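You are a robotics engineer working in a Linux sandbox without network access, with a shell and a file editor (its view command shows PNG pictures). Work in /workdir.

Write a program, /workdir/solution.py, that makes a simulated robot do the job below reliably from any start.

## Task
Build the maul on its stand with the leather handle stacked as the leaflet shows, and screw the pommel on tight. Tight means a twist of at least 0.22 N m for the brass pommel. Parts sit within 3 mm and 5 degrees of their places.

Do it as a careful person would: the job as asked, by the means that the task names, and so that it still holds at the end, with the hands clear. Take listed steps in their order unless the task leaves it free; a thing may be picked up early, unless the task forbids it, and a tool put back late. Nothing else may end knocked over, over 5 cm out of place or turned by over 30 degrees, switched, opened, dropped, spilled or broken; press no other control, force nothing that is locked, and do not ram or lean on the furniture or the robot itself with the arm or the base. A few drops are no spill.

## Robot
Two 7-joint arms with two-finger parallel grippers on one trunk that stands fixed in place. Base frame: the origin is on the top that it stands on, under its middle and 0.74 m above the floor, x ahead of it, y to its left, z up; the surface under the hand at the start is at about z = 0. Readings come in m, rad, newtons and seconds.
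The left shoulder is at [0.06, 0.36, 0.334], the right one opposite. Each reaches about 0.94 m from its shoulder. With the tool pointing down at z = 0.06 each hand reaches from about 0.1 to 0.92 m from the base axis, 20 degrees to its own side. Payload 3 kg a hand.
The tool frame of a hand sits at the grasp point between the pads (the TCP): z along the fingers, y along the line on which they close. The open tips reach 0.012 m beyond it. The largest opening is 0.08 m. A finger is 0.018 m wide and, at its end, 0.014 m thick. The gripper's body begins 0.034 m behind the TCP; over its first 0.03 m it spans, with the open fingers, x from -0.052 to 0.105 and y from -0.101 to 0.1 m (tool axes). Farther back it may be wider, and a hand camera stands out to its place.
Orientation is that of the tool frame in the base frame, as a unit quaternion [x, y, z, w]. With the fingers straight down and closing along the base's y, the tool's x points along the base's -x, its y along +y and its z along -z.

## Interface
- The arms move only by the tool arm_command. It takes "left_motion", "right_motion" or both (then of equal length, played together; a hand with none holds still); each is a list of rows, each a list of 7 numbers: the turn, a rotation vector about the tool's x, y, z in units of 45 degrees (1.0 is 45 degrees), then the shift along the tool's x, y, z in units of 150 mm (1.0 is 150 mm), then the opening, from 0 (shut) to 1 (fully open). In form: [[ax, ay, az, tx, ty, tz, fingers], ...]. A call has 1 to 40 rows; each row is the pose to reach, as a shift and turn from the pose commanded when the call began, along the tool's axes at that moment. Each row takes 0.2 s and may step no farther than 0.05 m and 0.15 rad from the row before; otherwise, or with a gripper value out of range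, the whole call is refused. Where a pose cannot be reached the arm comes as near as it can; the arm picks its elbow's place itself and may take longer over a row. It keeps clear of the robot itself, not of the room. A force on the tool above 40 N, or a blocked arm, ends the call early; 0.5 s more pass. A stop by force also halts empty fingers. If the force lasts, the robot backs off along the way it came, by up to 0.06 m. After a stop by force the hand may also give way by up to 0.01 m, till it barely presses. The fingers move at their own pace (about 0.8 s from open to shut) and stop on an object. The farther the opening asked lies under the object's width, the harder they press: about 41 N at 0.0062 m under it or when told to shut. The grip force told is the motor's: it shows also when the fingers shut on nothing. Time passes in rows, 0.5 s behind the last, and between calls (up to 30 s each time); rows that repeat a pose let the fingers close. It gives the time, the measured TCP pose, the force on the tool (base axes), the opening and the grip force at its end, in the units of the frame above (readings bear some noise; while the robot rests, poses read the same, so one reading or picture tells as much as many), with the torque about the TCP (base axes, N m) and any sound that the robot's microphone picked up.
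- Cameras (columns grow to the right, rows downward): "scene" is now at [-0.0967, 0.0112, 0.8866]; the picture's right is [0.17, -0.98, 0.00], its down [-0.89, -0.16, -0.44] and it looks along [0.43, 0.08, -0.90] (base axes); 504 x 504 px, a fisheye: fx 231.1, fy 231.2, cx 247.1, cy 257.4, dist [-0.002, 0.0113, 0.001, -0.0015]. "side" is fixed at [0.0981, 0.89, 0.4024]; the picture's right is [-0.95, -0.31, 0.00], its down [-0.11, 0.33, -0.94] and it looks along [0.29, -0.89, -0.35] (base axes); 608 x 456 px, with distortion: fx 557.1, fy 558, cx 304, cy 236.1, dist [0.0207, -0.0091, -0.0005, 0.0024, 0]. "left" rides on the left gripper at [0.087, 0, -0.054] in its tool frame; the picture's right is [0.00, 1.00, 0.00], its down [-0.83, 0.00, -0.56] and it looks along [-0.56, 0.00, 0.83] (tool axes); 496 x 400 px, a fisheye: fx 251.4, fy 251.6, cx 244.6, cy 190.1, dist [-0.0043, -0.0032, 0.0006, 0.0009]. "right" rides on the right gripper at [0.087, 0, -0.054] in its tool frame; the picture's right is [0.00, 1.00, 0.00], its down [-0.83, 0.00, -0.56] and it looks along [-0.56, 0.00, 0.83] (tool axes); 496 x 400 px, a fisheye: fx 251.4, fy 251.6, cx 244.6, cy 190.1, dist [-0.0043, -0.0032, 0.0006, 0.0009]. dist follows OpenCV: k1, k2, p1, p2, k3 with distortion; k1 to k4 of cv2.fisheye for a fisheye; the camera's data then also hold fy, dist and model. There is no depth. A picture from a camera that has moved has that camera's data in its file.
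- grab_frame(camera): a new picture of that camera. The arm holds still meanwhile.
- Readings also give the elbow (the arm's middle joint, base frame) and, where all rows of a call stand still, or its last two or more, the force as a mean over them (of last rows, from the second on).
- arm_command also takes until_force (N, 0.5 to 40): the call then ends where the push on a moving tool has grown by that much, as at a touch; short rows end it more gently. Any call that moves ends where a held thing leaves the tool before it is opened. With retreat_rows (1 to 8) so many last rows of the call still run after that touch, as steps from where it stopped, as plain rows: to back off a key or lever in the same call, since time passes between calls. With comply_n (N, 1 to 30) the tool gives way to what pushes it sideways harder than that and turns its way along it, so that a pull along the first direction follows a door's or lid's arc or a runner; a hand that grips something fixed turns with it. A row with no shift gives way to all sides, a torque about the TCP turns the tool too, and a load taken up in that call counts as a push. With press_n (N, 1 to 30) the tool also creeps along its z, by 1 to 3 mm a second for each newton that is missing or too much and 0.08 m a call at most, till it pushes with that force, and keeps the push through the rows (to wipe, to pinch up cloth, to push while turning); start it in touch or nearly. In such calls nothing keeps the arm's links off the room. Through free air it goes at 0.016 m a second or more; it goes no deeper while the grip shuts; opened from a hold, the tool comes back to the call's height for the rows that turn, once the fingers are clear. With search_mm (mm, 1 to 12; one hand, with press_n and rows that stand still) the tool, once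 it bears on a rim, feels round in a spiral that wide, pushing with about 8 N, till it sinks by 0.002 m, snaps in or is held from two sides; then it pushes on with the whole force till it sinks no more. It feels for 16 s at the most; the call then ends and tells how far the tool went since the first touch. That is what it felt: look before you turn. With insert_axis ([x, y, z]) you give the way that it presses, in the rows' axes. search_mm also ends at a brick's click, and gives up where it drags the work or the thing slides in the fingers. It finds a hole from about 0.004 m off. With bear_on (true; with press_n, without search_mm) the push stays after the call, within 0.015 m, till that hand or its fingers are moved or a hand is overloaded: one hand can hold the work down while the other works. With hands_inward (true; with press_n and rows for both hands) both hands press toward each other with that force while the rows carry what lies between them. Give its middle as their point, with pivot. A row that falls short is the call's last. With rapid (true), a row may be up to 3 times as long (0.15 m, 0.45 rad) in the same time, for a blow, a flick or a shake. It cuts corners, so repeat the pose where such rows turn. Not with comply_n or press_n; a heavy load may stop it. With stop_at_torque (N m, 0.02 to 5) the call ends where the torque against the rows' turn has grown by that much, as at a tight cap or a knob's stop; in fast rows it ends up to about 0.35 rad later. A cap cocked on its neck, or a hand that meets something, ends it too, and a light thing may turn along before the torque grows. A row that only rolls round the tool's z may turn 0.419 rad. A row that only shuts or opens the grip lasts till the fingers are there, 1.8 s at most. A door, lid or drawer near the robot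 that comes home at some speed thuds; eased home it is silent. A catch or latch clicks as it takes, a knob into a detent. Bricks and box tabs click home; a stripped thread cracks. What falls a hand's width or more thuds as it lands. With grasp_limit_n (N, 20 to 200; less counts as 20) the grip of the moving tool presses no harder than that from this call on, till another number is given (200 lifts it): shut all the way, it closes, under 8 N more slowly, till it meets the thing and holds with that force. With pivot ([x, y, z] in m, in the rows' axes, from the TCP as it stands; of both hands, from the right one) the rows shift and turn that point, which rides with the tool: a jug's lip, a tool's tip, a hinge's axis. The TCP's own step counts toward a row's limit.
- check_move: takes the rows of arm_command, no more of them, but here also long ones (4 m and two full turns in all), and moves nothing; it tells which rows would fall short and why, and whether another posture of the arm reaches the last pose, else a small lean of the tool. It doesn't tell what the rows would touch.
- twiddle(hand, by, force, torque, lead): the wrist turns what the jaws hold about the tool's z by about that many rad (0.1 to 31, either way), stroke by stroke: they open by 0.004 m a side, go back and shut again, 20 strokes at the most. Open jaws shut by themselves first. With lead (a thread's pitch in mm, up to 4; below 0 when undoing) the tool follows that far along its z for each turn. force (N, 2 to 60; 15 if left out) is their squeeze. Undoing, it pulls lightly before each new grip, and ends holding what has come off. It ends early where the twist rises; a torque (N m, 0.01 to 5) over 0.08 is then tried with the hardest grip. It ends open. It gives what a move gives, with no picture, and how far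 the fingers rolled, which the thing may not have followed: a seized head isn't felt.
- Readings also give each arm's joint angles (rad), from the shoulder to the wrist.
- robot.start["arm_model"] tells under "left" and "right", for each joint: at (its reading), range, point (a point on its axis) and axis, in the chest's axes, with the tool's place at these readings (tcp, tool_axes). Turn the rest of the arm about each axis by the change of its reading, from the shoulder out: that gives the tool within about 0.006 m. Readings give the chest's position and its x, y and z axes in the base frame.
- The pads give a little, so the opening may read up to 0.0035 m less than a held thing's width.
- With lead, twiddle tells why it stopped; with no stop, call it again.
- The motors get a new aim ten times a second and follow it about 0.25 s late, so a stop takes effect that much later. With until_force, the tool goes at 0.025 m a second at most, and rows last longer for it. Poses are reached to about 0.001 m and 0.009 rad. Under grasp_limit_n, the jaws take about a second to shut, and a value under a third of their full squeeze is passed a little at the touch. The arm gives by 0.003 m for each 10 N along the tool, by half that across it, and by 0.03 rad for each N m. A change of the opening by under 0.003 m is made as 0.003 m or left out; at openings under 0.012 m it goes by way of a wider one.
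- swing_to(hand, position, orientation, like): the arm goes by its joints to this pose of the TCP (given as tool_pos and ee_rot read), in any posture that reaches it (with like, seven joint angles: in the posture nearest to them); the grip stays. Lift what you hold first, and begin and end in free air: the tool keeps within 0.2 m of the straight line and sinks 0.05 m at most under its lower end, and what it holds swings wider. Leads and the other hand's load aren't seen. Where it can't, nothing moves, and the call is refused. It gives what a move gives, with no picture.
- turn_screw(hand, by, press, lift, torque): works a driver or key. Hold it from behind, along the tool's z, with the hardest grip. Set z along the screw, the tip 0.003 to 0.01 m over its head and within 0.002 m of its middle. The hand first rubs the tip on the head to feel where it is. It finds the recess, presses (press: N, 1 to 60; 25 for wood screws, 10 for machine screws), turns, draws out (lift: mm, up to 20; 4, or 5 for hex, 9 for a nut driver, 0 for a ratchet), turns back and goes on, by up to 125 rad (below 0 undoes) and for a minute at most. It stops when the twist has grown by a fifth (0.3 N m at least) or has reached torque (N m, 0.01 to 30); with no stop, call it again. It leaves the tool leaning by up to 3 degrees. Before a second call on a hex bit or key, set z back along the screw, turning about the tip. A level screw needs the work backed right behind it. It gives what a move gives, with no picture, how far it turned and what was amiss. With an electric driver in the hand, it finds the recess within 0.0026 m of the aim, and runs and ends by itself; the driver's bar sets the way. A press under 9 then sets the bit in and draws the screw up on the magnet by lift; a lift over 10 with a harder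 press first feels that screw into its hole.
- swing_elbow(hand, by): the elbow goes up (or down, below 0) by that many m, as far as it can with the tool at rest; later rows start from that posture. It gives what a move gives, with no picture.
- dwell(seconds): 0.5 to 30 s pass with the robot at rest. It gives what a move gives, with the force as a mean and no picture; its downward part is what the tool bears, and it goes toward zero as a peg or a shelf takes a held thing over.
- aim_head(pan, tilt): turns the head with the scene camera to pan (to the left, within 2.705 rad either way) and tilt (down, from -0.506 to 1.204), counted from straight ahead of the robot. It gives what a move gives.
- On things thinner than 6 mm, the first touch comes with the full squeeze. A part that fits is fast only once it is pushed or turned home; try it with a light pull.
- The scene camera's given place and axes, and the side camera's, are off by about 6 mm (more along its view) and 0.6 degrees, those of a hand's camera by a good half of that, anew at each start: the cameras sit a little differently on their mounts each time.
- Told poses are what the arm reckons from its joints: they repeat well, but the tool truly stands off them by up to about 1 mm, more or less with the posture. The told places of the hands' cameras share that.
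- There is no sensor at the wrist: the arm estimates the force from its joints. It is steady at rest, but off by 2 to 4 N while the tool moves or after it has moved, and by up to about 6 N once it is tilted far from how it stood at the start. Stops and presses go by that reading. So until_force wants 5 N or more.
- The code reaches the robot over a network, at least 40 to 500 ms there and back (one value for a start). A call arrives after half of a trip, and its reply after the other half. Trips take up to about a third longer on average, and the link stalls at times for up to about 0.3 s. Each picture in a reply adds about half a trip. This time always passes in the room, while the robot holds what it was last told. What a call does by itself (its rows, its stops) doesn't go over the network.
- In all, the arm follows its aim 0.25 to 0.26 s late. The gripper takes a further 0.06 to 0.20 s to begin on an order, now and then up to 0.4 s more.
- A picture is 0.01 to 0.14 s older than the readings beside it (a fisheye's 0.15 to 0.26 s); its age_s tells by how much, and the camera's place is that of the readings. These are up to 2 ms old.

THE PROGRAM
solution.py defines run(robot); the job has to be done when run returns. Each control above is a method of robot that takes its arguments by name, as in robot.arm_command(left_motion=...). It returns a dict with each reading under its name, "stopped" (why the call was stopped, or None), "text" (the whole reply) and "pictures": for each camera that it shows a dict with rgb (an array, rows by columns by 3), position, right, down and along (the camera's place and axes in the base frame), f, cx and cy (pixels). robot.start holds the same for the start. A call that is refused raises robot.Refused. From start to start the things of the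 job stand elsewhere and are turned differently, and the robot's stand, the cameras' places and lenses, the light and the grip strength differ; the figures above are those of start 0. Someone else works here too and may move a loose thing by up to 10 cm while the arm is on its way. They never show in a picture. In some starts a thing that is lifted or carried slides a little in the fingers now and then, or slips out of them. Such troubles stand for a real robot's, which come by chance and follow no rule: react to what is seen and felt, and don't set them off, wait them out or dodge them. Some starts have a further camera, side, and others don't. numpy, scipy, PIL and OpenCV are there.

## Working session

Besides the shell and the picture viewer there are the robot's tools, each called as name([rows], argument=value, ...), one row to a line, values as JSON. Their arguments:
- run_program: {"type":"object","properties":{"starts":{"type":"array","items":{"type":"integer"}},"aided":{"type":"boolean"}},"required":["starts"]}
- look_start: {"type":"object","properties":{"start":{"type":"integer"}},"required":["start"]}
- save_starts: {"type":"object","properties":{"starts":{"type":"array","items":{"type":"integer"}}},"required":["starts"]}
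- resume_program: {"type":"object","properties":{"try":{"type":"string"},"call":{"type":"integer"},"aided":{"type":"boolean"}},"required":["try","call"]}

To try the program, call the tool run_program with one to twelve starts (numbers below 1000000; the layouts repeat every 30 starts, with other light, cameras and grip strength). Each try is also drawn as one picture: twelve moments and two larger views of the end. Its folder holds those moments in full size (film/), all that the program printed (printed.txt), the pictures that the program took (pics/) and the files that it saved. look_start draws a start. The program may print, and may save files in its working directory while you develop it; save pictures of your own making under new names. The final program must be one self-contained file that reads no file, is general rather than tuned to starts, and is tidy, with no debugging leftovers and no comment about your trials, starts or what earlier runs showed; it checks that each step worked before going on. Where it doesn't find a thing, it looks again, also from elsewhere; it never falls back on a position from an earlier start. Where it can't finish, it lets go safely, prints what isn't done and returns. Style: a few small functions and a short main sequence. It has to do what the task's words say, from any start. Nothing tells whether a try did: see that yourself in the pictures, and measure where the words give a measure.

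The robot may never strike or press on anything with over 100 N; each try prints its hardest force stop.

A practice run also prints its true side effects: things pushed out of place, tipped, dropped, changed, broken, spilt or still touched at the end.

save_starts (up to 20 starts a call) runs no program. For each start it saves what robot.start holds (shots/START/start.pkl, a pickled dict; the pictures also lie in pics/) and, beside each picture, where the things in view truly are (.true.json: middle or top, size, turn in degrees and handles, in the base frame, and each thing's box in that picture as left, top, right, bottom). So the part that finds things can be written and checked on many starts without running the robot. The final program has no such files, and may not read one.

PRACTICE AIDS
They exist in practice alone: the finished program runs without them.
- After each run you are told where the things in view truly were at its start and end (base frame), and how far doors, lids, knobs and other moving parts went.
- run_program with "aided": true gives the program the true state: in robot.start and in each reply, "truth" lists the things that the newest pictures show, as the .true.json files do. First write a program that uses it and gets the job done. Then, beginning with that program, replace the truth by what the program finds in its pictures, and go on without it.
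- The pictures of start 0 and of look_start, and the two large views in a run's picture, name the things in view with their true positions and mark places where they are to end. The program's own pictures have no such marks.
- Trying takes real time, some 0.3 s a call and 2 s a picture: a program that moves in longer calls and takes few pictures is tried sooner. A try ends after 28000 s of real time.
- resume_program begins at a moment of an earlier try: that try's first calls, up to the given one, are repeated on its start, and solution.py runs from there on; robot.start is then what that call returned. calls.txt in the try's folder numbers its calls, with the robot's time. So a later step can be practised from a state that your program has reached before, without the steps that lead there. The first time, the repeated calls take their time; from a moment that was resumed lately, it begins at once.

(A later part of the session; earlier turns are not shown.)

```bash
cd /workdir && cat src/e_fit.py src/f_find.py
```

```text
# ---------------------------------------------------------------- fitting shapes to pictures

def circle(angles):
    return np.stack([np.cos(angles), np.sin(angles), 0 * angles], -1)


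def outline(shape, eye):
    """Points and directions of the edges that an eye sees on prisms (radius, bottom, top, sides) along z."""
    points, along = [], []
    for radius, bottom, top, sides in shape:
        count = 48 if radius > 0.01 else 24
        angles = (np.arange(count) + 0.5) * 2 * np.pi / count
        facing = angles - wrap(angles, 2 * np.pi / sides) if sides else angles
        rim = circle(angles) * (radius / np.cos(angles - facing))[:, None]
        front = ((eye - rim) * circle(facing)).sum(-1) > 0
        for z, open_to_view in {bottom: eye[2] < bottom, top: eye[2] > top}.items():
            seen = front & (top > bottom) | open_to_view
            points.append(rim[seen] + z * UP)
            along.append(circle(facing[seen] + np.pi / 2))
        if not sides and norm(eye[:2]) > radius:
            grazing = np.arctan2(eye[1], eye[0]) + np.array([-1, 1]) * np.arccos(radius / norm(eye[:2]))
            heights = np.arange(bottom + 0.002, top - 0.001, 0.004)
            points.append((radius * circle(grazing) + heights[:, None, None] * UP).reshape(-1, 3))
            along.append(np.tile(UP, (2 * len(heights), 1)))
    points, along = np.concatenate(points), np.concatenate(along)
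    ray, seen = eye - points, np.ones(len(points), bool)
    nearest = -(points[:, :2] * ray[:, :2]).sum(-1) / (norm(ray[:, :2]) ** 2 + 1e-12)
    for radius, bottom, top, _ in shape:
        enter, leave = np.sort(([[bottom], [top]] - points[:, 2]) / (ray[:, 2] + 1e-12), 0).clip(0, 1)
        passing = points[:, :2] + nearest.clip(enter, leave)[:, None] * ray[:, :2]
        seen &= (leave - enter < 1e-4) | (norm(passing) > radius - 3e-4)
    return points[seen], along[seen]


def contour(view, shape, p, R):
    """The shape's visible edge points in its own frame, and the edges' normals in the picture."""
    points, along = outline(shape, R.T @ (view.p - p))
    seen = view.shows(p + points @ R.T)
    points, along = points[seen], along[seen]
    tangent = unit(view.project(p + (points + 1e-4 * along) @ R.T) - view.project(p + points @ R.T))
    return points, tangent[:, ::-1] * (1, -1)


def contrast(view, pixels, normals):
    """How strongly the colour changes across an edge, from 0 toward 1."""
    a, b = view.sample(pixels + 0.8 * normals), view.sample(pixels - 0.8 * normals)
    step = norm(a - b) / np.sqrt(norm(a + b) + 60)
    return step / (step + 1.2)


def matches(view, shape, p, R, reach):
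    """For each edge point: its normal, where the picture's edge lies along that, and how much it counts."""
    points, normals = contour(view, shape, p, R)
    pixels, offsets = view.project(p + points @ R.T), np.linspace(-reach, reach, 21)
    strength = contrast(view, pixels[:, None] + offsets[:, None] * normals[:, None], normals[:, None])
    before, middle, after = strength[:, :-2], strength[:, 1:-1], strength[:, 2:]
    merit = middle * (middle > before) * (middle >= after) * (1 - 0.5 * (offsets[1:-1] / reach) ** 2)
    best = np.arange(len(points)), merit.argmax(1)
    between = 0.5 * (after - before)[best] / (2 * middle - after - before)[best].clip(1e-6)
    offset = offsets[1:-1][best[1]] + between.clip(-0.5, 0.5) * reach / 10
    return points, normals, (pixels * normals).sum(-1) + offset, merit[best]


def misses(view, found, p, R):
    points, normals, targets, _ = found
    return (view.project(p + points @ R.T) * normals).sum(-1) - targets


def adjust(model, shape, spread, reaches, first=None):
    """Numbers x, each about as large as its spread, that lay the shape on the edges; model(x) gives views, p and R."""
    x = np.zeros(len(spread))
    for reach in reaches:
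        views, p, R = model(x * spread)
        found, first = first or [matches(view, shape, p, R, reach) for view in views], None
        merit = np.concatenate([f[3] for f in found])

        def errors(x):
            views, p, R = model(x * spread)
            return np.concatenate([misses(view, f, p, R) for view, f in zip(views, found)])
        error, dx = errors(x), np.zeros(len(x))
        slope = np.array([errors(x + 0.01 * e) - error if s else 0 * error for e, s in zip(np.eye(len(x)), spread)]) * 100
        for _ in range(6):
            weight = merit / (1 + ((error + dx @ slope) / (0.3 * reach)) ** 2) * 2 / reach
            dx = -np.linalg.solve((slope * weight) @ slope.T + np.eye(len(x)), slope @ (weight * error) + x)
        x = x + dx
    return x * spread


def moved(p, R, x, axes=np.eye(3), pivot=0.0):
    """A pose shifted along the given axes, and turned about them at a pivot that lies that far up its z."""
    turned = Rotation.from_rotvec(axes @ x[3:6]).as_matrix() @ R
    return p + axes @ x[:3] + pivot * (R - turned)[:, 2], turned


def support(views, shape, p, R, shifts=np.zeros((1, 3))):
    """Mean contrast along the shape's edges, for each shift of it."""
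    total, count = np.zeros(len(shifts)), 5
    for view in views:
        points, normals = contour(view, shape, p, R)
        total += contrast(view, view.project(p + points @ R.T + shifts[:, None]), normals).sum(-1)
        count += len(points)
    return total / count


# ---------------------------------------------------------------- finding things

def ring(height):
    return [(0.0165, 0.0, height, 0), (0.0055, height, height, 0)]


# Colours against the mat's: hue and brightness, then their spreads.
COLOURS = {'mat': (0, 0, 0, .07, .07, .6), 'wood': (.33, -.16, .4, .045, .045, .5), 'blue': (-.03, .23, -.2, .08, .06, .5),
           'natural': (.46, -.2, .55, .04, .045, .45), 'tan': (.75, -.37, .1, .1, .16, .45), 'red': (1.2, .02, .2, .15, .08, .4),
           'turquoise': (-.66, .11, .08, .15, .06, .4), 'brass': (.41, -.62, .35, .06, .12, .6), 'black': (.24, .1, -.8, .07, .07, .25),
           'steel': (.18, .14, .45, .05, .04, .4), 'white': (.21, .045, .72, .04, .04, .3)}
# Each kind's colour and its prisms; one without height is a mere outline.
KINDS = {'stand': ('blue', [(0.0425, 0.025, 0.025, 0), (0.0225, 0.025, 0.025, 6)]),
         'rod': ('brass', [(0.022, 0.0, 0.009, 6), (0.005, 0.009, 0.205, 0), (0.004, 0.207, 0.207, 0)]),
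         'head': ('white', [(0.0275, 0.0, 0.069, 0), (0.0055, 0.07, 0.07, 0)]),
         'bolster': ('brass', [(0.021, 0.0, 0.0075, 0), (0.0055, 0.011, 0.011, 0)]),
         'pommel': ('brass', [(0.018, 0.0, 0.016, 0)]),
         'washer': ('steel', ring(0.003)),
         **{f'{colour} disc': (colour, ring(0.0118)) for colour in ('black', 'tan', 'natural')},
         **{f'{colour} spacer': (colour, ring(0.005)) for colour in ('turquoise', 'red')}}
# Height, inner and outer radius and least score of the colour patches unlike a disc's.
PATCHES = {'white': (0.07, 0.007, 0.025, 0.25), 'brass': (0.017, 0.0, 0.018, 0.15), 'blue': (0.018, 0.044, 0.056, 0.25)}
ROD_WIDTHS = {'shaft': 0.01, 'neck': 0.01, 'rim': 0.048, 'faces': 0.009}
BOARD, PEG, CELL = 0.009, 0.017, 0.002


@dataclass(eq=False)
class Thing:
    """Something on the bench: the middle of its underside, its axes and how well it was seen."""
    kind: str
    p: np.ndarray
    R: np.ndarray = field(default_factory=lambda: np.eye(3))
    score: float = 0.0
    extra: tuple = ()
    taken_by: str = 'shaft'

    colour = property(lambda self: KINDS[self.kind][0])
    shape = property(lambda self: [*KINDS[self.kind][1], *self.extra])
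    radius = property(lambda self: self.shape[0][0])
    width = property(lambda self: ROD_WIDTHS[self.taken_by] if self.kind == 'rod' else 2 * self.radius)
    height = property(lambda self: self.shape[-1][2])
    axis = property(lambda self: self.R[:, 2])
    tilt = property(lambda self: np.arccos(self.R[2, 2].clip(-1, 1)))
    top = property(lambda self: self.p + self.height * self.axis)
    lies = property(lambda self: self.tilt > 0.8)

    def balls(self):
        return np.concatenate([balls(self.p + low * self.axis, self.p + high * self.axis, 2 + int((high - low) / 0.015), radius)
                               for radius, low, high, _ in self.shape if high > low])

    def posts(self):
        x, y, z, radius = self.balls().T
        return np.c_[x, y, radius, z + radius * np.sin(self.tilt)]

    def within(self, p, R):
        """The thing, given in the base frame, in the frame (p, R)."""
        return replace(self, p=R.T @ (self.p - p), R=R.T @ self.R)

    def out_of(self, p, R):
        """The thing, given in the frame (p, R), in the base frame."""
        return replace(self, p=p + R @ self.p, R=R @ self.R)


def brightness(view, rgb):
    return np.log((rgb.max(-1, keepdims=True) + 4).clip(1) / (view.mat[1] + 4))


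def colour_gaps(view, rgb):
    """How far colours in a picture lie from each named one; glare counts as steel and as white."""
    table = np.array(list(COLOURS.values()), np.float32)
    features = np.concatenate([hue(rgb) - hue(view.mat), brightness(view, rgb)], -1)
    gaps = sum(((features[..., k, None] - table[:, k]) / table[:, 3 + k]) ** 2 for k in range(3))
    return np.where((rgb.min(-1, keepdims=True) > 225) & np.isin(list(COLOURS), ('steel', 'white')), 0, gaps)


def top_colour(view, part):
    """How far the colour of a part's top lies from each named one."""
    points = part.p + part.shape[0][2] * part.axis + 0.7 * part.radius * circle(np.arange(60)) @ part.R.T
    rgb = view.colours(points[view.shows(points)])
    return dict(zip(COLOURS, colour_gaps(view, np.median(rgb, 0)))) if len(rgb) else dict.fromkeys(COLOURS, np.inf)


def colour_maps(views, room, grid):
    """For each colour, the share of the views that show it at the grid's points, with their brightness; and where any view sees."""
    votes, weights = np.zeros(grid.shape[:2] + (len(COLOURS) + 1,), np.float32), np.zeros(grid.shape[:2], np.float32)
    for view in views:
        seen = (unit(view.p - grid)[..., 2] > 0.5) & ~room.hides(view.p, grid)
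        seen[seen] = view.shows(grid[seen])
        rgb = view.colours(grid[seen])
        gaps, weight = colour_gaps(view, rgb), (view.p[2] / norm(view.p - grid[seen])) ** 4
        votes[seen] += weight[:, None] * np.c_[gaps <= gaps.min(-1, keepdims=True).clip(0, 16), brightness(view, rgb)]
        weights[seen] += weight
    return dict(zip([*COLOURS, 'brightness'], np.moveaxis(votes, -1, 0) / (weights + 1e-6))), weights > 0


def sightings(views, room, colours, middle=(0, 0), reach=1.0):
    """For each colour, its patches of a part's size with bare bench around them: (score, point), the best first."""
    cells = np.arange(-45, 46) * CELL
    radius, maps, found = np.hypot(*np.meshgrid(cells, cells)), {}, {}
    for colour in colours:
        z, inner, outer, least = PATCHES.get(colour, (0.017, 0.006, 0.016, 0.3))
        grid = room.grid(z, middle, reach)
        if z not in maps:
            maps[z] = *colour_maps(views, room, grid), room.holds(grid)
        shares, seen, allowed = maps[z]
        inside, around = (inner <= radius) & (radius < outer), abs(radius - 1.35 * outer - 0.005) < 0.004
        clutter = 0.5 + 0.5 * seen - shares['mat'] - shares['wood'] + shares[colour]
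        score = cv2.filter2D(shares[colour], -1, inside / inside.sum()) - 0.6 * cv2.filter2D(clutter, -1, around / around.sum())
        score, found[colour] = cv2.GaussianBlur(score, None, 1) * allowed, []
        while score.max() > least and len(found[colour]) < 5:
            point = grid.reshape(-1, 3)[score.argmax()]
            found[colour].append((score.max(), point))
            score[norm(grid - point) < 1.9 * outer] = 0
    return found


def holes(views, room):
    """Points where the pictures show a dark spot with a brighter ring round it."""
    grid = room.grid(PEG)
    light = colour_maps(views, room, grid)[0]['brightness']
    depth = (cv2.erode(light, cv2.circle(np.zeros((11, 11), np.uint8), (5, 5), 5, 1)) - light) * room.holds(grid)
    return grid[(depth > 0.25) & (depth == cv2.dilate(depth, np.ones((15, 15))))]


def refine(views, thing, spread, axes=np.eye(3), pivot=0.0, reaches=(4, 3, 2, 1.5)):
    """The thing, its pose adjusted to the pictures' edges within the given spreads of shift and turn."""
    x = adjust(lambda x: (views, *moved(thing.p, thing.R, x, axes, pivot)), thing.shape, np.array(spread), reaches)
    p, R = moved(thing.p, thing.R, x, axes, pivot)
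    return replace(thing, p=p, R=R, score=support(views, thing.shape, p, R)[0])


def best_shift(views, thing, reach, step, axes=np.eye(3)):
    """The thing, shifted along the first two axes to where the pictures bear it out best."""
    steps = np.arange(-reach, reach + 1e-6, step)
    shifts = plane(steps, steps, 0.0).reshape(-1, 3) @ axes.T
    scores = support(views, thing.shape, thing.p, thing.R, shifts)
    return replace(thing, p=thing.p + shifts[scores.argmax()], score=scores.max())


def best(things):
    return max(things, key=lambda thing: thing.score)


def ranked(things):
    return sorted(things, key=lambda thing: -thing.score)


def fit_rod(views, rod):
    """The rod whose brass foot was seen near its place, standing or lying."""
    guesses = [replace(rod, p=np.r_[rod.p[:2], z], R=turn(2, yaw)) for z in (0.0, BOARD, RIM) for yaw in np.radians([0, 20, 40])]
    middle, across = np.r_[rod.p[:2], 0.023], np.linspace(-0.009, 0.009, 13)[:, None]
    for tilt in np.radians([88, 95, 103, 111]):
        lying = [replace(rod, p=middle - 0.0045 * R[:, 2], R=R) for R in turn(2, np.radians(np.arange(0, 360, 3))) @ turn(1, tilt)]
        guesses += ranked(replace(g, score=support(views, g.shape[1:], g.p, g.R, across * g.R[:, 1]).max()) for g in lying)[:2]
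    guesses = ranked(best_shift(views, guess, 0.012, 0.0015) for guess in guesses)
    return best(refine(views, guess, [.004, .004, .002, .05, .05, .2]) for guess in guesses[:5])


def fit_stand(views, stand):
    guesses = [replace(stand, p=np.r_[stand.p[:2], 0.0], R=turn(2, yaw)) for yaw in np.radians(np.arange(0, 60, 10))]
    return refine(views, best(best_shift(views, guess, 0.009, 0.0015) for guess in guesses), [.004, .004, 0, 0, 0, .1])


def hollow_on_top(views, part):
    """Whether a part with a blind hole has that hole in the face that its axis points to."""
    view = max(views, key=lambda view: abs(unit(view.p - part.p) @ part.axis))
    sees_top = (view.p - part.p) @ part.axis > 0
    face = part.top if sees_top else part.p
    rim = brightness(view, view.colours(face + 0.01 * circle(YAWS) @ part.R.T))
    NOTE('hollow', sees_top, np.percentile(rim, 25) - brightness(view, view.colours(face))[0])
    return (np.percentile(rim, 25) - brightness(view, view.colours(face))[0] > 0.12) == sees_top


def fit_part(shop, views, part):
    """A round part seen near its place: flat on the mat, a board or a peg, leaning on a board's edge, or standing on its rim."""
    eye = views[0].p
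    step = norm(eye - part.p) / 170

    def guess(R, lift, rise=part.height):
        seen = eye + (part.p - eye) * (eye[2] - lift - rise * R[2, 2]) / (eye[2] - part.p[2])
        return best_shift(views, replace(part, p=seen - rise * R[:, 2], R=R), 8 * step, step)
    flat = best(refine(views, guess(np.eye(3), z), [.002, .002, .001, .01, .01, 0]) for z in (0.0, BOARD, PEG))
    leaning = ranked(guess(turn(2, yaw) @ turn(1, tilt), part.radius * np.sin(tilt)) for yaw in YAWS[::3] for tilt in (0.28, 0.5))
    leaning = best(refine(views, guess, [.003, .003, .003, .15, .15, 0]) for guess in leaning[:4])
    at_edge = np.ptp(shop.ground(leaning.p + (part.radius + 0.003) * circle(YAWS))) > 0
    flat = leaning if leaning.tilt > 0.0035 / part.radius and leaning.score > flat.score + (0.01 if at_edge else 0.06) else flat
    if part.shape[0][2] < 0.01 or flat.score > 0.55:
        return flat
    rolled = ranked(guess(turn(2, yaw) @ turn(1, np.pi / 2), shop.ground(part.p) + part.radius, part.height / 2) for yaw in YAWS[:12])
    rolled = best(refine(views, guess, [.003, .003, .001, .02, .02, .15]) for guess in rolled[:2])
    if hollow_on_top(views, rolled) if part.kind == 'pommel' else rolled.axis @ (shop.maul.p - rolled.p) < 0:
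        rolled = replace(rolled, p=rolled.top, R=rolled.R @ turn(0, np.pi))
    NOTE('rolled', part.kind, flat.score, rolled.score, rolled.p)
    return rolled if rolled.score > max(flat.score + 0.04, 0.45) else flat


def fit(shop, views, thing):
    """The thing as the nearest pictures show it, close to its given place."""
    views = sorted((view for view in views if view.shows(thing.p[None])[0]), key=lambda view: norm(view.p - thing.p))[:3]
    fitter = {'rod': fit_rod, 'stand': fit_stand}.get(thing.kind, partial(fit_part, shop))
    return fitter(views, thing) if views else thing


def identify(shop, views, patches, kinds):
    """The parts of these kinds that best explain the patches of their colour; doubtful discs are left out."""
    patches = patches[:len(kinds) + 1]
    fits = [{kind: fit(shop, views, Thing(kind, point)) for kind in set(kinds)} for _, point in patches]
    merits = [{kind: thing.score + 0.3 * score for kind, thing in one.items()} for one, (score, _) in zip(fits, patches)]
    slots = kinds + [None] * (len(patches) - len(kinds))
    chosen = max(permutations(slots, len(patches)), key=lambda order: sum(merit.get(kind, 0) for merit, kind in zip(merits, order)))
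    things = [replace(one[kind], score=merit[kind]) for one, merit, kind in zip(fits, merits, chosen) if kind]
    return [thing for thing in things if thing.score > 0.63 or thing.lies or 'disc' not in thing.kind]


def washed_out(shop, views, kind):
    """The disc of that kind, if any, among the unknown things with a hole: sheen may hide the colour of a leaning one."""
    known, discs = np.array([thing.p for thing in [shop.maul, *shop.loose]]), []
    for point in holes(views, shop.room):
        if norm((known - point)[:, :2]).min() > 0.025:
            disc = fit(shop, views, Thing(kind, point))
            gaps = top_colour(min(views, key=lambda view: norm(view.p - point) + ~view.shows(point[None])[0]), disc)
            NOTE('hole', disc, gaps[disc.colour] ** 0.5)
            discs.append(replace(disc, score=disc.score - 0.02 * gaps[disc.colour] ** 0.5))
    return [disc for disc in ranked(discs)[:1] if disc.score > 0.45]
```

```bash
cd /workdir && cat src/g_shop.py src/h_hold.py
```

```text
# ---------------------------------------------------------------- the bench and what is on it

LEAFLET = ['rod', 'head', 'bolster', 'black disc', 'turquoise spacer', 'tan disc', 'natural disc', 'red spacer', 'tan disc',
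           'red spacer', 'natural disc', 'tan disc', 'turquoise spacer', 'black disc', 'washer', 'pommel']
SOCKET, RIM, TIP, PITCH = 0.018, 0.025, 0.225, 0.0015
TWIST = 0.22 + 0.15  # what is asked for, and the most that the wrist's reading may be off


class Shop:
    """The robot, and what it knows of the bench."""

    def __init__(self, robot):
        self.robot, self.readings = robot, dict(robot.start)
        self.room = find_room(robot)
        self.arms = self.left, self.right = Arm(self, 'left'), Arm(self, 'right')
        self.maul, self.level, self.built, self.screwed = Thing('stand', np.zeros(3)), SOCKET, [], 0.0
        self.loose, self.surveyed, self.heights, self.bare, self.unrest = [], False, None, None, 0

    def call(self, name, **arguments):
        try:
            reply = getattr(self.robot, name)(**arguments)
        except self.robot.Refused as refusal:
            raise Blocked(str(refusal)) from None
        self.readings.update(reply)
        for arm in self.arms:
            if arm.held and arm.read('width') < 0.6 * arm.held.width:
                kind, arm.held = arm.held.kind, None
                raise Trouble(f'the {kind} slipped out of the fingers')
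        return reply

    def posts(self, but=None):
        """Upright cylinders that hold all things on the bench."""
        x, y, _ = self.maul.p
        maul = [(x, y, 0.06, RIM), (x, y, 0.028, self.level), (x, y, 0.006, TIP if self.built else RIM)]
        if not self.surveyed:
            return np.array([(0.35, 0.0, 1.0, TIP)])
        return np.concatenate([thing.posts() for thing in self.loose if thing is not but] + [maul] * (but is not self.maul) + [np.zeros((0, 4))])

    def cells(self, points):
        """Where points lie in the maps of the bench."""
        cells = ((points[..., :2] - self.room.grid(0.0)[0, 0, :2]) / CELL).round().astype(int).clip(0, np.subtract(self.heights.shape, 1))
        return cells[..., 0], cells[..., 1]

    def ground(self, points):
        return self.heights[self.cells(points)]

    def add(self, kind):
        """Note that a part has come to rest on the maul; rings of one width count as one cylinder."""
        prisms = [(radius, self.level + low, self.level + high, sides) for radius, low, high, sides in KINDS[kind][1]]
        below = self.maul.extra
        if below and below[-2][0] == prisms[0][0]:
            below, prisms[0] = below[:-2], (*below[-2][:2], *prisms[0][2:])
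        self.maul = replace(self.maul, extra=(*below, *prisms))
        self.level = prisms[0 if kind == 'rod' else -1][2]
        self.built.append(kind)

    def chart(self, views):
        """Map the heights of the boards and the stand, and how far the bare mat reaches round each place."""
        grid = self.room.grid(BOARD)
        shares = colour_maps(views, self.room, grid)[0]
        self.heights = np.zeros(grid.shape[:2], np.float32)
        for colour, height, area in (('wood', BOARD, 2500), ('blue', RIM, 1000)):
            patches = cv2.morphologyEx((shares[colour] > 0.5).astype(np.uint8), cv2.MORPH_OPEN, np.ones((3, 3)))
            for edge in cv2.findContours(patches, cv2.RETR_EXTERNAL, cv2.CHAIN_APPROX_SIMPLE)[0]:
                if cv2.contourArea(edge) > area:
                    cv2.fillConvexPoly(self.heights, cv2.convexHull(edge), height)
        self.heights = cv2.dilate(self.heights, np.ones((3, 3)))
        bare = cv2.morphologyEx((shares['mat'] > 0.5).astype(np.uint8), cv2.MORPH_CLOSE, np.ones((4, 4)))
        self.bare = CELL * cv2.distanceTransform(bare, cv2.DIST_L2, 3)

    def take_stock(self, views):
        """Find the stand and the parts that are still loose."""
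        stands = sightings(views, self.room, ['blue'])['blue']
        if not stands:
            raise Trouble('the stand is not in view')
        self.maul = fit(self, views, replace(self.maul, p=stands[0][1]))
        views = [view.behind(self.maul.balls()) for view in views] if self.built else views
        self.chart(views)
        wanted = LEAFLET[len(self.built):]
        self.loose, self.surveyed = [], True
        for colour, found in sightings(views, self.room, {KINDS[kind][0] for kind in wanted}).items():
            found = [(score, point) for score, point in found if not self.built or norm((point - self.maul.p)[:2]) > 0.05]
            self.loose += identify(self, views, found, [kind for kind in wanted if KINDS[kind][0] == colour])
        for kind in wanted:
            if 'disc' in kind and sum(thing.kind == kind for thing in self.loose) < wanted.count(kind):
                self.loose += washed_out(self, views, kind)


def raise_hands(shop):
    """Draw the hands straight up from the work, and bring the arms to rest."""
    for arm in shop.arms:
        if arm.p[2] < TIP + 0.05:
            arm.move(np.r_[arm.p[:2], TIP + 0.06])
    for arm in shop.arms:
        arm.swing(arm.rest)


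def survey(shop, offset=0.0):
    """Look the whole bench over with the hands' cameras; gives each arm's pictures."""
    left, right = shop.room.left, shop.room.right
    aims = {shop.left: [(0.5, left - 0.22), (0.3, left - 0.13), (0.3, left - 0.42)],
            shop.right: [(0.33, right + 0.22), (0.17, -0.14), (0.4, right + 0.48), (0.58, right + 0.22)]}
    shop.surveyed = False
    views = {arm: [arm.look_at(np.r_[point + offset * RANDOM.normal(size=2), 0.0], 0.39) for point in aims[arm]] for arm in shop.arms}
    shop.take_stock(sum(views.values(), []))
    return views


def agree_on(stand, views):
    """The shift and turn of their camera on its mount that make pictures agree on the stand."""
    def model(x):
        return [view.mounted(x[6:]) for view in views], *moved(stand.p, stand.R, x)
    alone = [fit_stand([view], best_shift([view], stand, 0.018, 0.0012)) for view in views]
    first = [matches(view, stand.shape, one.p, stand.R, 3) for view, one in zip(views, alone)]
    x = adjust(model, stand.shape, np.array([.006, .006, .001, 0, 0, .08] + [.003] * 3 + [.006] * 3), (6, 4, 3, 2, 1.5, 1.5), first)
    return x[6:], replace(stand, **dict(zip('pR', model(x)[1:])))


def calibrate(shop, arm, views):
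    """Find how a hand's camera sits on its mount, from the stand seen from several sides; gives the pictures put right."""
    sign = np.sign(arm.shoulder[1])
    close = [arm.look_at(shop.maul.p + RIM * UP, 0.18, (-sign * yaw, lean)) for yaw, lean in ((1.5, 0.0), (0.5, 0.75), (-0.7, 0.0), (0.3, -0.15))]
    mount, stand = agree_on(shop.maul, close + views)
    scores = [support([view.mounted(mount)], stand.shape, stand.p, stand.R)[0] for view in close]
    NOTE('calib', arm.side, mount * 1e3, stand, scores)
    if min(scores) < 0.4:
        raise Trouble('the pictures of the stand do not agree')
    arm.mount += mount
    return [view.mounted(mount) for view in views]


def prepare(shop):
    views = survey(shop)
    views = sum((calibrate(shop, arm, views[arm]) for arm in shop.arms[::-1]), [])
    shop.room = trace_room(views)
    shop.take_stock(views)


# ---------------------------------------------------------------- picking up and setting down

LEANS = np.radians([0, 15, 30, 40, 48, 55, 62, 70, 78, 86])
DEPTHS = {'rod': 0.018, 'head': 0.008, 'pommel': 0.002}
# Places along a lying rod; angles between it and the fingers, with the camera toward its tip (above 0) or its foot; rolls about it.
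SIDE_GRIPS = {'shaft': ((0.07, 0.085, 0.1, 0.12), (80, 87, -66, -75), (0,)),
              'neck': ((0.035, 0.045, 0.055), (90, 98, 106, -90, -98, -106), (0, 13, -13)),
              'rim': ((0.0045,), (*range(90, 155, 8), *range(-90, -145, -8)), (0,))}
HOVER, PLAY, HEEL = 0.05, 0.014, np.array([-0.0515, 0, -0.044])


def finger_ends(width, p, R):
    """Points on the finger tips, shut on that width and opened from it."""
    across = width / 2 + np.linspace(0, PLAY / 2 + 0.014, 4)
    points = np.meshgrid(np.linspace(-0.009, 0.009, 5), np.r_[across, -across], (0.012, 0.006, 0.0), 0.0)
    return placed(np.reshape(points, (4, -1)).T, p, R)[..., :3]


def top_grips(thing):
    """Tool poses that take a standing thing from above, and their costs."""
    yaws, leans = pairs(YAWS, LEANS)
    back = (0.012 * np.sin(leans) - 0.009 * np.cos(leans)).clip(0)[:, None] * circle(yaws) @ thing.R.T
    cost = (14 if thing.kind == 'pommel' else 1.5) * leans ** 2
    return thing.top - DEPTHS.get(thing.kind, -0.001) * thing.axis + back, thing.R @ tool(yaws, leans), cost


def side_grips(rod):
    """Tool poses that take the lying rod, and their costs; only one that is taken by the shaft can be stood up at once."""
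    frame = turn(2, np.arctan2(rod.axis[1], rod.axis[0])) @ turn(1, rod.tilt)
    if rod.taken_by == 'faces':
        rolls, flips = pairs(np.radians([0, 15, -15, 30, -30]), (np.pi / 2, -np.pi / 2))
        R = frame @ turn(2, rolls) @ turn(1, np.pi / 2) @ turn(2, flips)
        return rod.p + 0.0045 * rod.axis - 0.019 * R[..., 2], R, 5 + rolls ** 2
    along, leans, rolls = np.array(list(product(*SIDE_GRIPS[rod.taken_by]))).T
    cost = 15 * along + 0.04 * abs(rolls) + {'shaft': 4 * (leans < 0) * (along < 0.09), 'neck': 4, 'rim': 6}[rod.taken_by]
    R = frame @ turn(2, np.radians(rolls)) @ tool(np.pi * (leans > 0), np.radians(leans))
    return rod.p + along[:, None] * rod.axis, R, cost


def rim_grips(part):
    """Tool poses that take a part which stands on its rim, the camera toward its top, and their costs."""
    leans, rolls = pairs(LEANS[-3:], np.radians([0, 15, -15]))
    R = turn(2, np.arctan2(part.axis[1], part.axis[0])) @ turn(1, part.tilt) @ turn(2, rolls) @ tool(np.pi, leans)
    return np.tile(part.p + (part.height / 2 + 0.002) * part.axis, (len(R), 1)), R, leans + 2 * abs(rolls)


def lies_low(shop, thing):
    """Whether a thin part lies flat on the bench, so that the finger tips have to touch that."""
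    return not thing.lies and thing.tilt < 0.1 and thing.top[2] - shop.ground(thing.p) < 0.0065


def grips(shop, thing):
    """The grips on a thing, raised till the hand clears the bench: poses and costs."""
    p, R, cost = (top_grips if not thing.lies else side_grips if thing.kind == 'rod' else rim_grips)(thing)
    way = UP if thing.lies else thing.axis
    gap, least = (0.0004, 0.0) if lies_low(shop, thing) else (0.002, 0.0035)
    ends = finger_ends(thing.width, p, R)
    corners = np.concatenate([ends, (p + R @ HEEL)[:, None]], 1)
    lift = (shop.ground(corners) + gap - corners[..., 2]).max(-1).clip(0) / way[2]
    rim = thing.height if thing.kind == 'rod' else thing.shape[0][2]
    hold = (0.011 if thing.lies else rim - ((ends - thing.p) @ way).min(-1)) - lift
    good = hold > least
    return (p + lift[:, None] * way)[good], R[good], (cost + 300 * (0.01 - hold).clip(0))[good]


def way_out(shop, thing, R):
    """Two shifts from the grip by which a thing is lifted; a rod that lies into the rack is drawn back, then taken away from the shoulder."""
    over = max(thing.top[1] - shop.room.left - 0.07, 0)
    back = -over * thing.axis - 0.03 * R[..., 2]
    return back, back + (0.06 * (over > 0), 0, 0.06)


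def plan_pick(shop, arm, thing):
    """An arm's ranked postures for a first look at a thing, and the poses over each grip."""
    p, R, cost = grips(shop, thing)
    hover = p - HOVER * R[..., 2]
    aside = hover + 0.03 * UP + 0.055 * unit((arm.shoulder + (0.35, 0, 0) - thing.p) * (1, 1, 0))
    careful = thing.lies and shop.unrest < 2
    stops = [hover, p] + [p + shift for shift in way_out(shop, thing, R) if careful]
    return arm.choose(aside, R, stops - aside, shop.posts(thing), fingers(thing.width + PLAY), cost, -0.005), hover, R


def approach(shop, thing):
    """Bring the better placed hand over a thing; gives the arm and two pictures from different places."""
    plans = []
    for rank, arm in enumerate(sorted(shop.arms, key=lambda arm: norm(arm.shoulder - thing.p))):
        for thing.taken_by in ROD_WIDTHS if thing.lies and thing.kind == 'rod' else ['shaft']:
            if min((plan[0] for plan in plans), default=np.inf) > (4.5 if thing.lies else 1.5):
                choices, hover, R = plan_pick(shop, arm, thing)
                plans.append((choices[0][0] + 1.5 * rank if choices else np.inf, arm, thing.taken_by, choices, hover, R))
    _, arm, thing.taken_by, choices, hover, R = min(plans, key=lambda plan: plan[0])
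    k = arm.take_up(choices)
    views = [arm.look()]
    arm.opening = min(thing.width + 0.04, 0.08)
    arm.reach(hover[k], R[k])
    return arm, [arm.look()] + views


def recognise(shop, thing, views):
    """Bring a loose thing's pose up to date from close pictures, the newest first; tells whether they agree on it."""
    def agreement(guess):
        return min(support([view], guess.shape, guess.p, guess.R)[0] for view in views)
    if thing.lies:
        points, guess = [], best_shift(views, thing, 0.006, 0.001)
        guesses = [refine(views, guess, [.003, .003, .002, .03, .03, .03], reaches=(8, 6, 4, 3, 2))]
    else:
        others = np.array([other.p for other in [shop.maul, *shop.loose] if other is not thing])
        points = [point for _, point in sightings(views[:1], shop.room, [thing.colour], thing.p[:2], 0.16)[thing.colour]]
        points = sorted((point for point in points if norm((others - point)[:, :2]).min() > 0.025), key=lambda point: norm(point - thing.p))[:1]
        guesses = [fit(shop, views, replace(thing, p=point)) for point in [thing.p if thing.kind == 'rod' else thing.top, *points]]
    seen = max(guesses, key=agreement)
    agreed = agreement(seen) > 0.3
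    NOTE('seen', thing.kind, seen, views, thing, agreement(seen))
    if not agreed and not points:
        raise Trouble(f'the {thing.kind} is not where it was')
    seen = seen if agreed else fit(shop, views[:1], replace(thing, p=points[0]))
    thing.p, thing.R = seen.p, seen.R
    return agreed


def pick(shop, thing):
    """Take a loose thing and lift it; gives the arm that holds it."""
    for _ in range(4):
        arm, views = approach(shop, thing)
        if not recognise(shop, thing, views):
            continue
        p, R, cost = grips(shop, thing)
        spin = angle_between(R, arm.R)
        near = np.nonzero((spin < 0.3) & (norm(p - HOVER * R[..., 2] - arm.p) < 0.025))[0]
        ahead = 0.03 * R[near, :, 2]
        choices = arm.choose(p[near] - ahead, R[near], [ahead], shop.posts(thing), fingers(thing.width + PLAY), (cost + 3 * spin)[near], -0.007, True)
        if choices:
            break
    else:
        raise Trouble(f'no grip on the {thing.kind}')
    p, R = p[near[choices[0][1]]], R[near[choices[0][1]]]
    arm.opening = thing.width + PLAY
    arm.reach(p - 0.03 * R[:, 2], R)
    arm.reach(p, R, step=0.005, until_force=8)
    if lies_low(shop, thing):
        arm.move(p - 0.002 * UP, step=0.001, until_force=5)
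    width = arm.grip(0.0)
    if not -0.0055 < width - thing.width < 0.003:
        arm.grip(min(max(width, thing.width) + PLAY, 0.08))
        raise Trouble(f'the fingers did not get the {thing.kind}')
    arm.held = thing.within(arm.p, arm.R)
    arm.held.p[1] = 0
    shop.loose.remove(thing)
    for shift in way_out(shop, thing, R):
        arm.move(p + shift, step=0.015)
    return arm


def carrying(held, p, R):
    """The tool poses that give a held thing these poses."""
    R = R @ held.R.T
    return p - R @ held.p, R


def resting_places(shop, arm, tilt):
    """Tool poses that leave the held thing on a free spot of the mat, upright or lying, where it is easy to take again."""
    spots = shop.room.grid(0.0)[::15, ::15]
    spots = spots[(shop.bare[shop.cells(spots)] > 0.04) & shop.room.holds(spots, 0.07)]
    spots, yaws = pairs(spots[::len(spots) // 50 + 1], YAWS[::2])
    R = turn(2, yaws) @ turn(1, tilt)
    p = spots + 0.022 * np.sin(tilt) * UP
    body = placed(Thing(arm.held.kind, np.zeros(3)).balls(), p, R)
    hand = placed(np.array([[-0.11 * np.sin(tilt), 0, 0.07 if tilt else 0.2, 0.1]]), p, R)
    spare = np.minimum.reduce([gap for part in (body, hand) for gap in (shop.room.gap(part), post_gap(part, np.r_[shop.posts(), TRUNK]))])
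    shoulder = (arm.shoulder - spots) * (1, 1, 0)
    cost = 25 * (0.07 - spare).clip(0) + 15 * (0.35 - norm(shoulder)).clip(0) - (R[..., 2] * unit(shoulder)).sum(-1)
    cost += 150 * (0.035 - shop.bare[shop.cells(body)].min(-1)).clip(0)
    return *carrying(arm.held, p[spare > 0.015], R[spare > 0.015]), cost[spare > 0.015]


def release(arm, depth):
    """Lower what a hand holds till it touches, by that depth at the most, and open the fingers."""
    arm.move(arm.p - min(depth, lowest(placed(GRIPPER, arm.p, arm.R)) - 0.002) * UP, step=0.002, until_force=6)
    arm.grip(min(arm.held.width + 0.03, 0.08))


def set_down(shop, arm):
    """Leave what a hand holds on a free spot of the mat: upright, but lying if it is a rod that is not held by its shaft."""
    held = arm.held
    spots, R, cost = resting_places(shop, arm, np.radians(95) * (held.taken_by != 'shaft'))
    lift = np.maximum(0.002 - finger_ends(held.width, spots, R)[..., 2].min(-1), 0.004 - lowest(placed(GRIPPER, spots, R))).clip(0)
    p, away = spots + lift[:, None] * UP, 0.03 * UP - 0.05 * R[..., 2]
    k = arm.take_up(arm.choose(p + 0.06 * UP, R, [-0.06 * UP, away - 0.06 * UP], hand=fingers(held.width + PLAY), cost=cost))
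    arm.reach(p[k] + 0.02 * UP, R[k])
    release(arm, 0.028)
    shop.loose.append(held.out_of(spots[k], R[k]))
    arm.move(arm.p + away[k], step=0.015)


def fetch(shop, kind):
    """Get a part of that kind into a hand; a rod that lies is stood up first."""
    for _ in range(4):
        things = [thing for thing in shop.loose if thing.kind == kind]
        if not things:
            raise Trouble(f'no {kind} in view')
        thing = best(things)
        arm = pick(shop, thing)
        if kind != 'rod' or not thing.lies:
            return arm
        set_down(shop, arm)
    raise Trouble(f'the {kind} does not stand')
```

```bash
cd /workdir && cat src/i_build.py src/z_main.py; cat build.py; cat probe3.py; cat lg.sh
```

```text
# ---------------------------------------------------------------- building

def in_hand(arm, view):
    """The held part as a picture shows it: where it was gripped, unless it has slid down or tipped between the pads."""
    held = arm.held.out_of(arm.p, arm.R)
    across = unit(np.cross(arm.R[:, 1], held.axis))
    axes = np.c_[across, np.cross(held.axis, across), held.axis]
    pivot, give = min((arm.p - held.p) @ held.axis, held.height), min(0.0015 / held.height, 0.025)
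    shifts = np.mgrid[-2.1:2.2:0.7, -2:2.1:0.5, -11:2.1:1].reshape(3, -1).T / 1000
    guesses = []
    for tip in range(-4, 5):
        p, R = moved(held.p, held.R, np.array([0, 0, 0, 0, give * tip, 0]), axes, pivot)
        doubts = abs(shifts) @ (8, 4, 3) + 0.01 * abs(tip)
        scores = support([view], held.shape, p, R, shifts @ axes.T) - doubts
        k = scores.argmax()
        guesses.append((replace(held, p=p + axes @ shifts[k], R=R, score=scores[k]), doubts[k]))
    guesses = sorted(guesses, key=lambda guess: -guess[0].score)[:3]
    fits = [(refine([view], guess, [.0005, .0005, .0005, .3 * give, .3 * give, .03], axes, pivot), doubt) for guess, doubt in guesses]
    seen = max(fits, key=lambda one: one[0].score - one[1])[0]
    if seen.kind != 'rod':
        seen.p = seen.p + axes @ (axes.T @ (held.top - seen.top) * (0.5, 1, 0))
    return seen


def measure(shop, arm):
    """From one picture, bring up to date how the part sits in the fingers and where the maul stands."""
    view = arm.look()
    held = in_hand(arm, view)
    view = view.behind(held.balls())
    maul = refine([view], best_shift([view], shop.maul, 0.006, 0.001), [.002, .002, 0, 0, 0, .02 * (not shop.built)])
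    NOTE('measure', arm, view, held, maul)
    NOTE('prior', arm.held.out_of(arm.p, arm.R))
    if min(held.score, maul.score) < 0.27:
        raise Trouble(f'the {held.kind} or the stand is not where it should be')
    arm.held, shop.maul = held.within(arm.p, arm.R), maul


def upright(shop, arm):
    """The turn of the held part that is nearest to its present one and fits the stand."""
    R = shop.maul.R @ turn(2, np.radians(np.arange(0, 360, 60 if arm.held.kind == 'rod' else 1)))
    return R[angle_between(R, arm.R @ arm.held.R).argmin()]


def present(shop, arm, mouth, depth):
    """Hold the part a little over and beyond the place where it goes on, so that the camera sees both."""
    held = arm.held
    turns = shop.maul.R @ turn(2, YAWS[::4] if held.kind == 'rod' else YAWS)
    p, R = carrying(held, shop.maul.p + (mouth + 0.015) * UP, turns)
    aside = -(held.radius + 0.028) * unit(R[..., 0] * (1, 1, 0))
    arm.take_up(arm.choose(p + aside, R, [-aside, -aside - (depth + 0.015) * UP], shop.posts(shop.maul), fingers(held.width + PLAY)))


def drop_height(shop, arm):
    """How low the held part's underside may go, for the fingers and the palm to stay clear."""
    p, R = carrying(arm.held, np.zeros(3), np.eye(3))
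    if arm.held.kind in ('rod', 'pommel'):
        return shop.level - 0.002 * (arm.held.kind == 'rod')
    return max(shop.level + 0.0015 - min(finger_ends(arm.held.width, p, R)[:, 2].min(), 0), TIP - 0.025 - p[2])


def put_on(shop, arm):
    """Lower the held part into the socket or onto the rod, feeling round if it meets the rim."""
    mouth, step, sunk = (TIP, 0.0025, 0.004) if shop.built else (RIM, 0.0012, 0.002)
    for _ in range(2):
        present(shop, arm, mouth, mouth - drop_height(shop, arm))
        measure(shop, arm)
        p, R = carrying(arm.held, shop.maul.p, upright(shop, arm))
        arm.reach(p + (mouth + 0.015) * UP, R)
        rim = mouth
        for shift in [0.0, *(step * circle(np.arange(6) * np.pi / 3)), 0.0]:
            arm.move(p + shift + (mouth + 0.006) * UP, R)
            arm.move(p + shift + drop_height(shop, arm) * UP, R, step=0.002, until_force=6)
            NOTE('lowered', arm.held.kind, (arm.p - p) * 1e3, arm.read('contact_force'))
            rim = max(rim, arm.p[2] - p[2])
            if arm.p[2] - p[2] < rim - sunk:
                return
        arm.reach(p + (mouth + 0.015) * UP, R)
    raise Trouble(f'the {arm.held.kind} does not go on')


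def sits_right(shop, view, kind):
    """Whether the rod stands down in the socket, or the top of the stack has this part's colour rather than the last one's."""
    if kind == 'rod':
        down, up = [best_shift([view], Thing(kind, shop.maul.p + z * UP, shop.maul.R), 0.002, 0.0005) for z in (SOCKET, RIM)]
        NOTE('seat', view, down, up)
        return down.score > max(up.score - 0.05, 0.27)
    part = Thing(kind, shop.maul.p + shop.level * UP)
    gaps = top_colour(view, part)
    NOTE('top', kind, view, gaps[part.colour], gaps[KINDS[shop.built[-1]][0]], min(gaps, key=gaps.get))
    return gaps[part.colour] < gaps[KINDS[shop.built[-1]][0]]


def build_on(shop, kind):
    """Fetch the next part and put it on the maul."""
    arm = fetch(shop, kind)
    put_on(shop, arm)
    arm.grip(min(arm.held.width + 0.02, 0.08))
    arm.reach(np.r_[arm.p[:2], TIP + 0.05])
    if not sits_right(shop, arm.look(), kind) and not sits_right(shop, arm.look_at(shop.maul.p + TIP * UP, 0.15), kind):
        raise Trouble(f'the {kind} is not on the stack')
    shop.add(kind)


def grip_pommel(shop):
    """Put the better placed hand round the pommel from straight above, aiming by its camera."""
    R, p = tool(YAWS), shop.maul.p + (TIP + 0.06) * UP
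    plans = [(arm.choose(np.tile(p, (len(R), 1)), R, [-0.06 * UP], shop.posts(shop.maul)), arm) for arm in shop.arms]
    choices, arm = min(plans, key=lambda plan: plan[0][0][0] if plan[0] else np.inf)
    R = R[arm.take_up(choices)]
    arm.grip(0.05)
    views = [arm.look()]
    arm.reach(p - 0.025 * UP, R)
    views.append(arm.look())
    guesses = [best_shift(views, Thing('pommel', shop.maul.p + (TIP - depth) * UP), 0.004, 0.0005) for depth in (0.003, 0.006, 0.009, 0.012)]
    pommel = refine(views, best(guesses), [.002, .002, .002, .03, .03, 0])
    NOTE('pommel', views, pommel)
    if pommel.score < 0.3:
        raise Trouble('the pommel is not on the rod')
    arm.reach(pommel.top - 0.002 * UP, R, step=0.004, until_force=8)
    return arm


def roll(arm, angle, **options):
    """Turn the hand about the rod till its last joint stands at that angle; shut fingers follow the thread down.

    Gives how far it turned, and whether the twist stopped it."""
    lead, before = PITCH / (2 * np.pi) * (arm.opening == 0), arm.q[6]
    angle -= before * arm.sign[6]
    parts = np.linspace(0, angle, int(abs(angle) / 0.4) + 2)[1:]
    rows = [[0, 0, part / (np.pi / 4), 0, 0, part * lead / 0.15, arm.opening / 0.08] for part in parts]
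    reply = arm.shop.call('arm_command', **{f'{arm.side}_motion': rows}, **options)
    return abs(arm.q[6] - before), 'torque' in (reply['stopped'] or '')


def tighten(shop):
    """Run the pommel down its thread, till it has stopped the hand three times running with more than the twist asked for."""
    arm, stops = grip_pommel(shop), 0
    for _ in range(16):
        roll(arm, -2.2)
        if not 0.03 < arm.grip(0.0) < 0.039:
            raise Trouble('the fingers did not get the pommel')
        turned, stopped = roll(arm, 2.2, stop_at_torque=TWIST)
        NOTE('stroke', turned, stopped, arm.read('grasp_force'), arm.p)
        arm.grip(0.046)
        shop.screwed, stops = shop.screwed + turned, (stops + 1) * stopped
        if stops == 3 and shop.screwed < 12:
            raise Trouble('the pommel binds on its thread')
        if stops == 3:
            return
    raise Trouble('the pommel does not come tight')


# ---------------------------------------------------------------- the job

def let_go(shop):
    """Set down whatever a hand still holds, right below it if there is no way to a free spot, and take the hands away."""
    for arm in shop.arms:
        try:
            if arm.held:
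                arm.move(arm.p + 0.04 * UP)
                set_down(shop, arm)
        except Trouble as trouble:
            print(trouble)
        if arm.held:
            release(arm, arm.p[2])
        elif arm.opening < 0.02:
            arm.grip(0.05)
    raise_hands(shop)


def persist(shop, step, *arguments):
    """Do a step; if it fails, clear the hands, look at the bench anew and try again."""
    for attempt in range(4):
        shop.unrest = attempt
        try:
            if attempt:
                let_go(shop)
                survey(shop, 0.02 * (attempt - 1))
            return step(shop, *arguments)
        except Trouble as trouble:
            print(f'{trouble}; trying again' if attempt < 3 else trouble)
    raise Trouble('giving up')


def run(robot):
    shop = None
    try:
        shop = Shop(robot)
        persist(shop, prepare)
        for kind in LEAFLET:
            persist(shop, build_on, kind)
        persist(shop, tighten)
        print('The maul is built and its pommel is tight.')
    except Trouble as trouble:
        left = LEAFLET[len(shop.built):] if shop else LEAFLET
        print(f'{trouble}. Not done:', ', '.join([*left, 'tightening the pommel']))
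    try:
        if shop:
            let_go(shop)
    except Trouble as trouble:
        print(trouble)
import glob,sys,re
src=''.join(open(f).read() for f in sorted(glob.glob('/workdir/src/[a-z]_*.py')))
mode=sys.argv[1] if len(sys.argv)>1 else 'dev'
if mode=='final':
    src=''.join(l for l in src.splitlines(True) if not l.strip().startswith('NOTE('))
else:
    src+=open('/workdir/devtail.py').read()
    if len(sys.argv)>2: src+=open(sys.argv[2]).read()
open('/workdir/solution.py','w').write(src)
compile(src,'solution.py','exec'); print(mode,len(src.splitlines()),'lines')


def lay_on_edge(shop, kind, yaw):
    global LEANS
    keep, LEANS = LEANS, np.radians([-22])
    things = [t for t in shop.loose if t.kind == kind and t.p[2] > 0.005 and t.tilt < 0.1 and t.p[0] > 0.3]
    try:
        arm = pick(shop, things[0])
    finally:
        LEANS = keep
    spots = shop.room.grid(0.0)[::15, ::15]
    spots = spots[(shop.bare[shop.cells(spots)] > 0.05) & shop.room.holds(spots, 0.09)]
    spots = spots[post_gap(np.c_[spots, 0 * spots[:, 0]][:, None], shop.posts()) > 0.06]
    spots, yaws = pairs(spots[::len(spots) // 40 + 1], YAWS)
    R = tool(yaws, np.radians(68))
    p = spots + (0.003 - lowest(placed(GRIPPER, 0 * spots, R)))[:, None] * UP
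    k = arm.take_up(arm.choose(p + 0.06 * UP, R, [-0.05 * UP], hand=fingers(0.07), cost=3 * RANDOM.random(len(p))))
    held = arm.held
    arm.reach(p[k] + 0.02 * UP, R[k])
    arm.move(p[k], R[k], step=0.003, until_force=6)
    arm.grip(min(held.width + 0.03, 0.08))
    shop.loose.append(held.out_of(arm.p, arm.R))
    print('laid', kind, arm.p)
    arm.move(arm.p + 0.07 * UP, step=0.015)


_prepare = prepare


def prepare(shop):
    _prepare(shop)
    for kind in EDGE:
        try:
            lay_on_edge(shop, kind, 0)
        except (Trouble, IndexError) as e:
            print('probe', kind, e)
            let_go(shop)
    let_go(shop)
    _snapshot(shop)
    survey(shop)
    for t in shop.loose: NOTE('stock', t)
    if STOP: raise SystemExit


EDGE, STOP = ("head", "tan disc", "black disc", "natural disc", "pommel"), False
#!/bin/bash
# lg.sh run from to
awk -v a=$2 -v b=$3 '{ if ($1 ~ /^[0-9]+$/) k=$1; if (k>=a && k<=b) print }' runs/$1/log.txt | sed 's/<persist<persist//; s/<fetch<build_on//; s/<build_on//; s/real [0-9]* //; s/arm_command //; s/: the force on the tool changed.*got//' | cut -c1-${4:-260}
```

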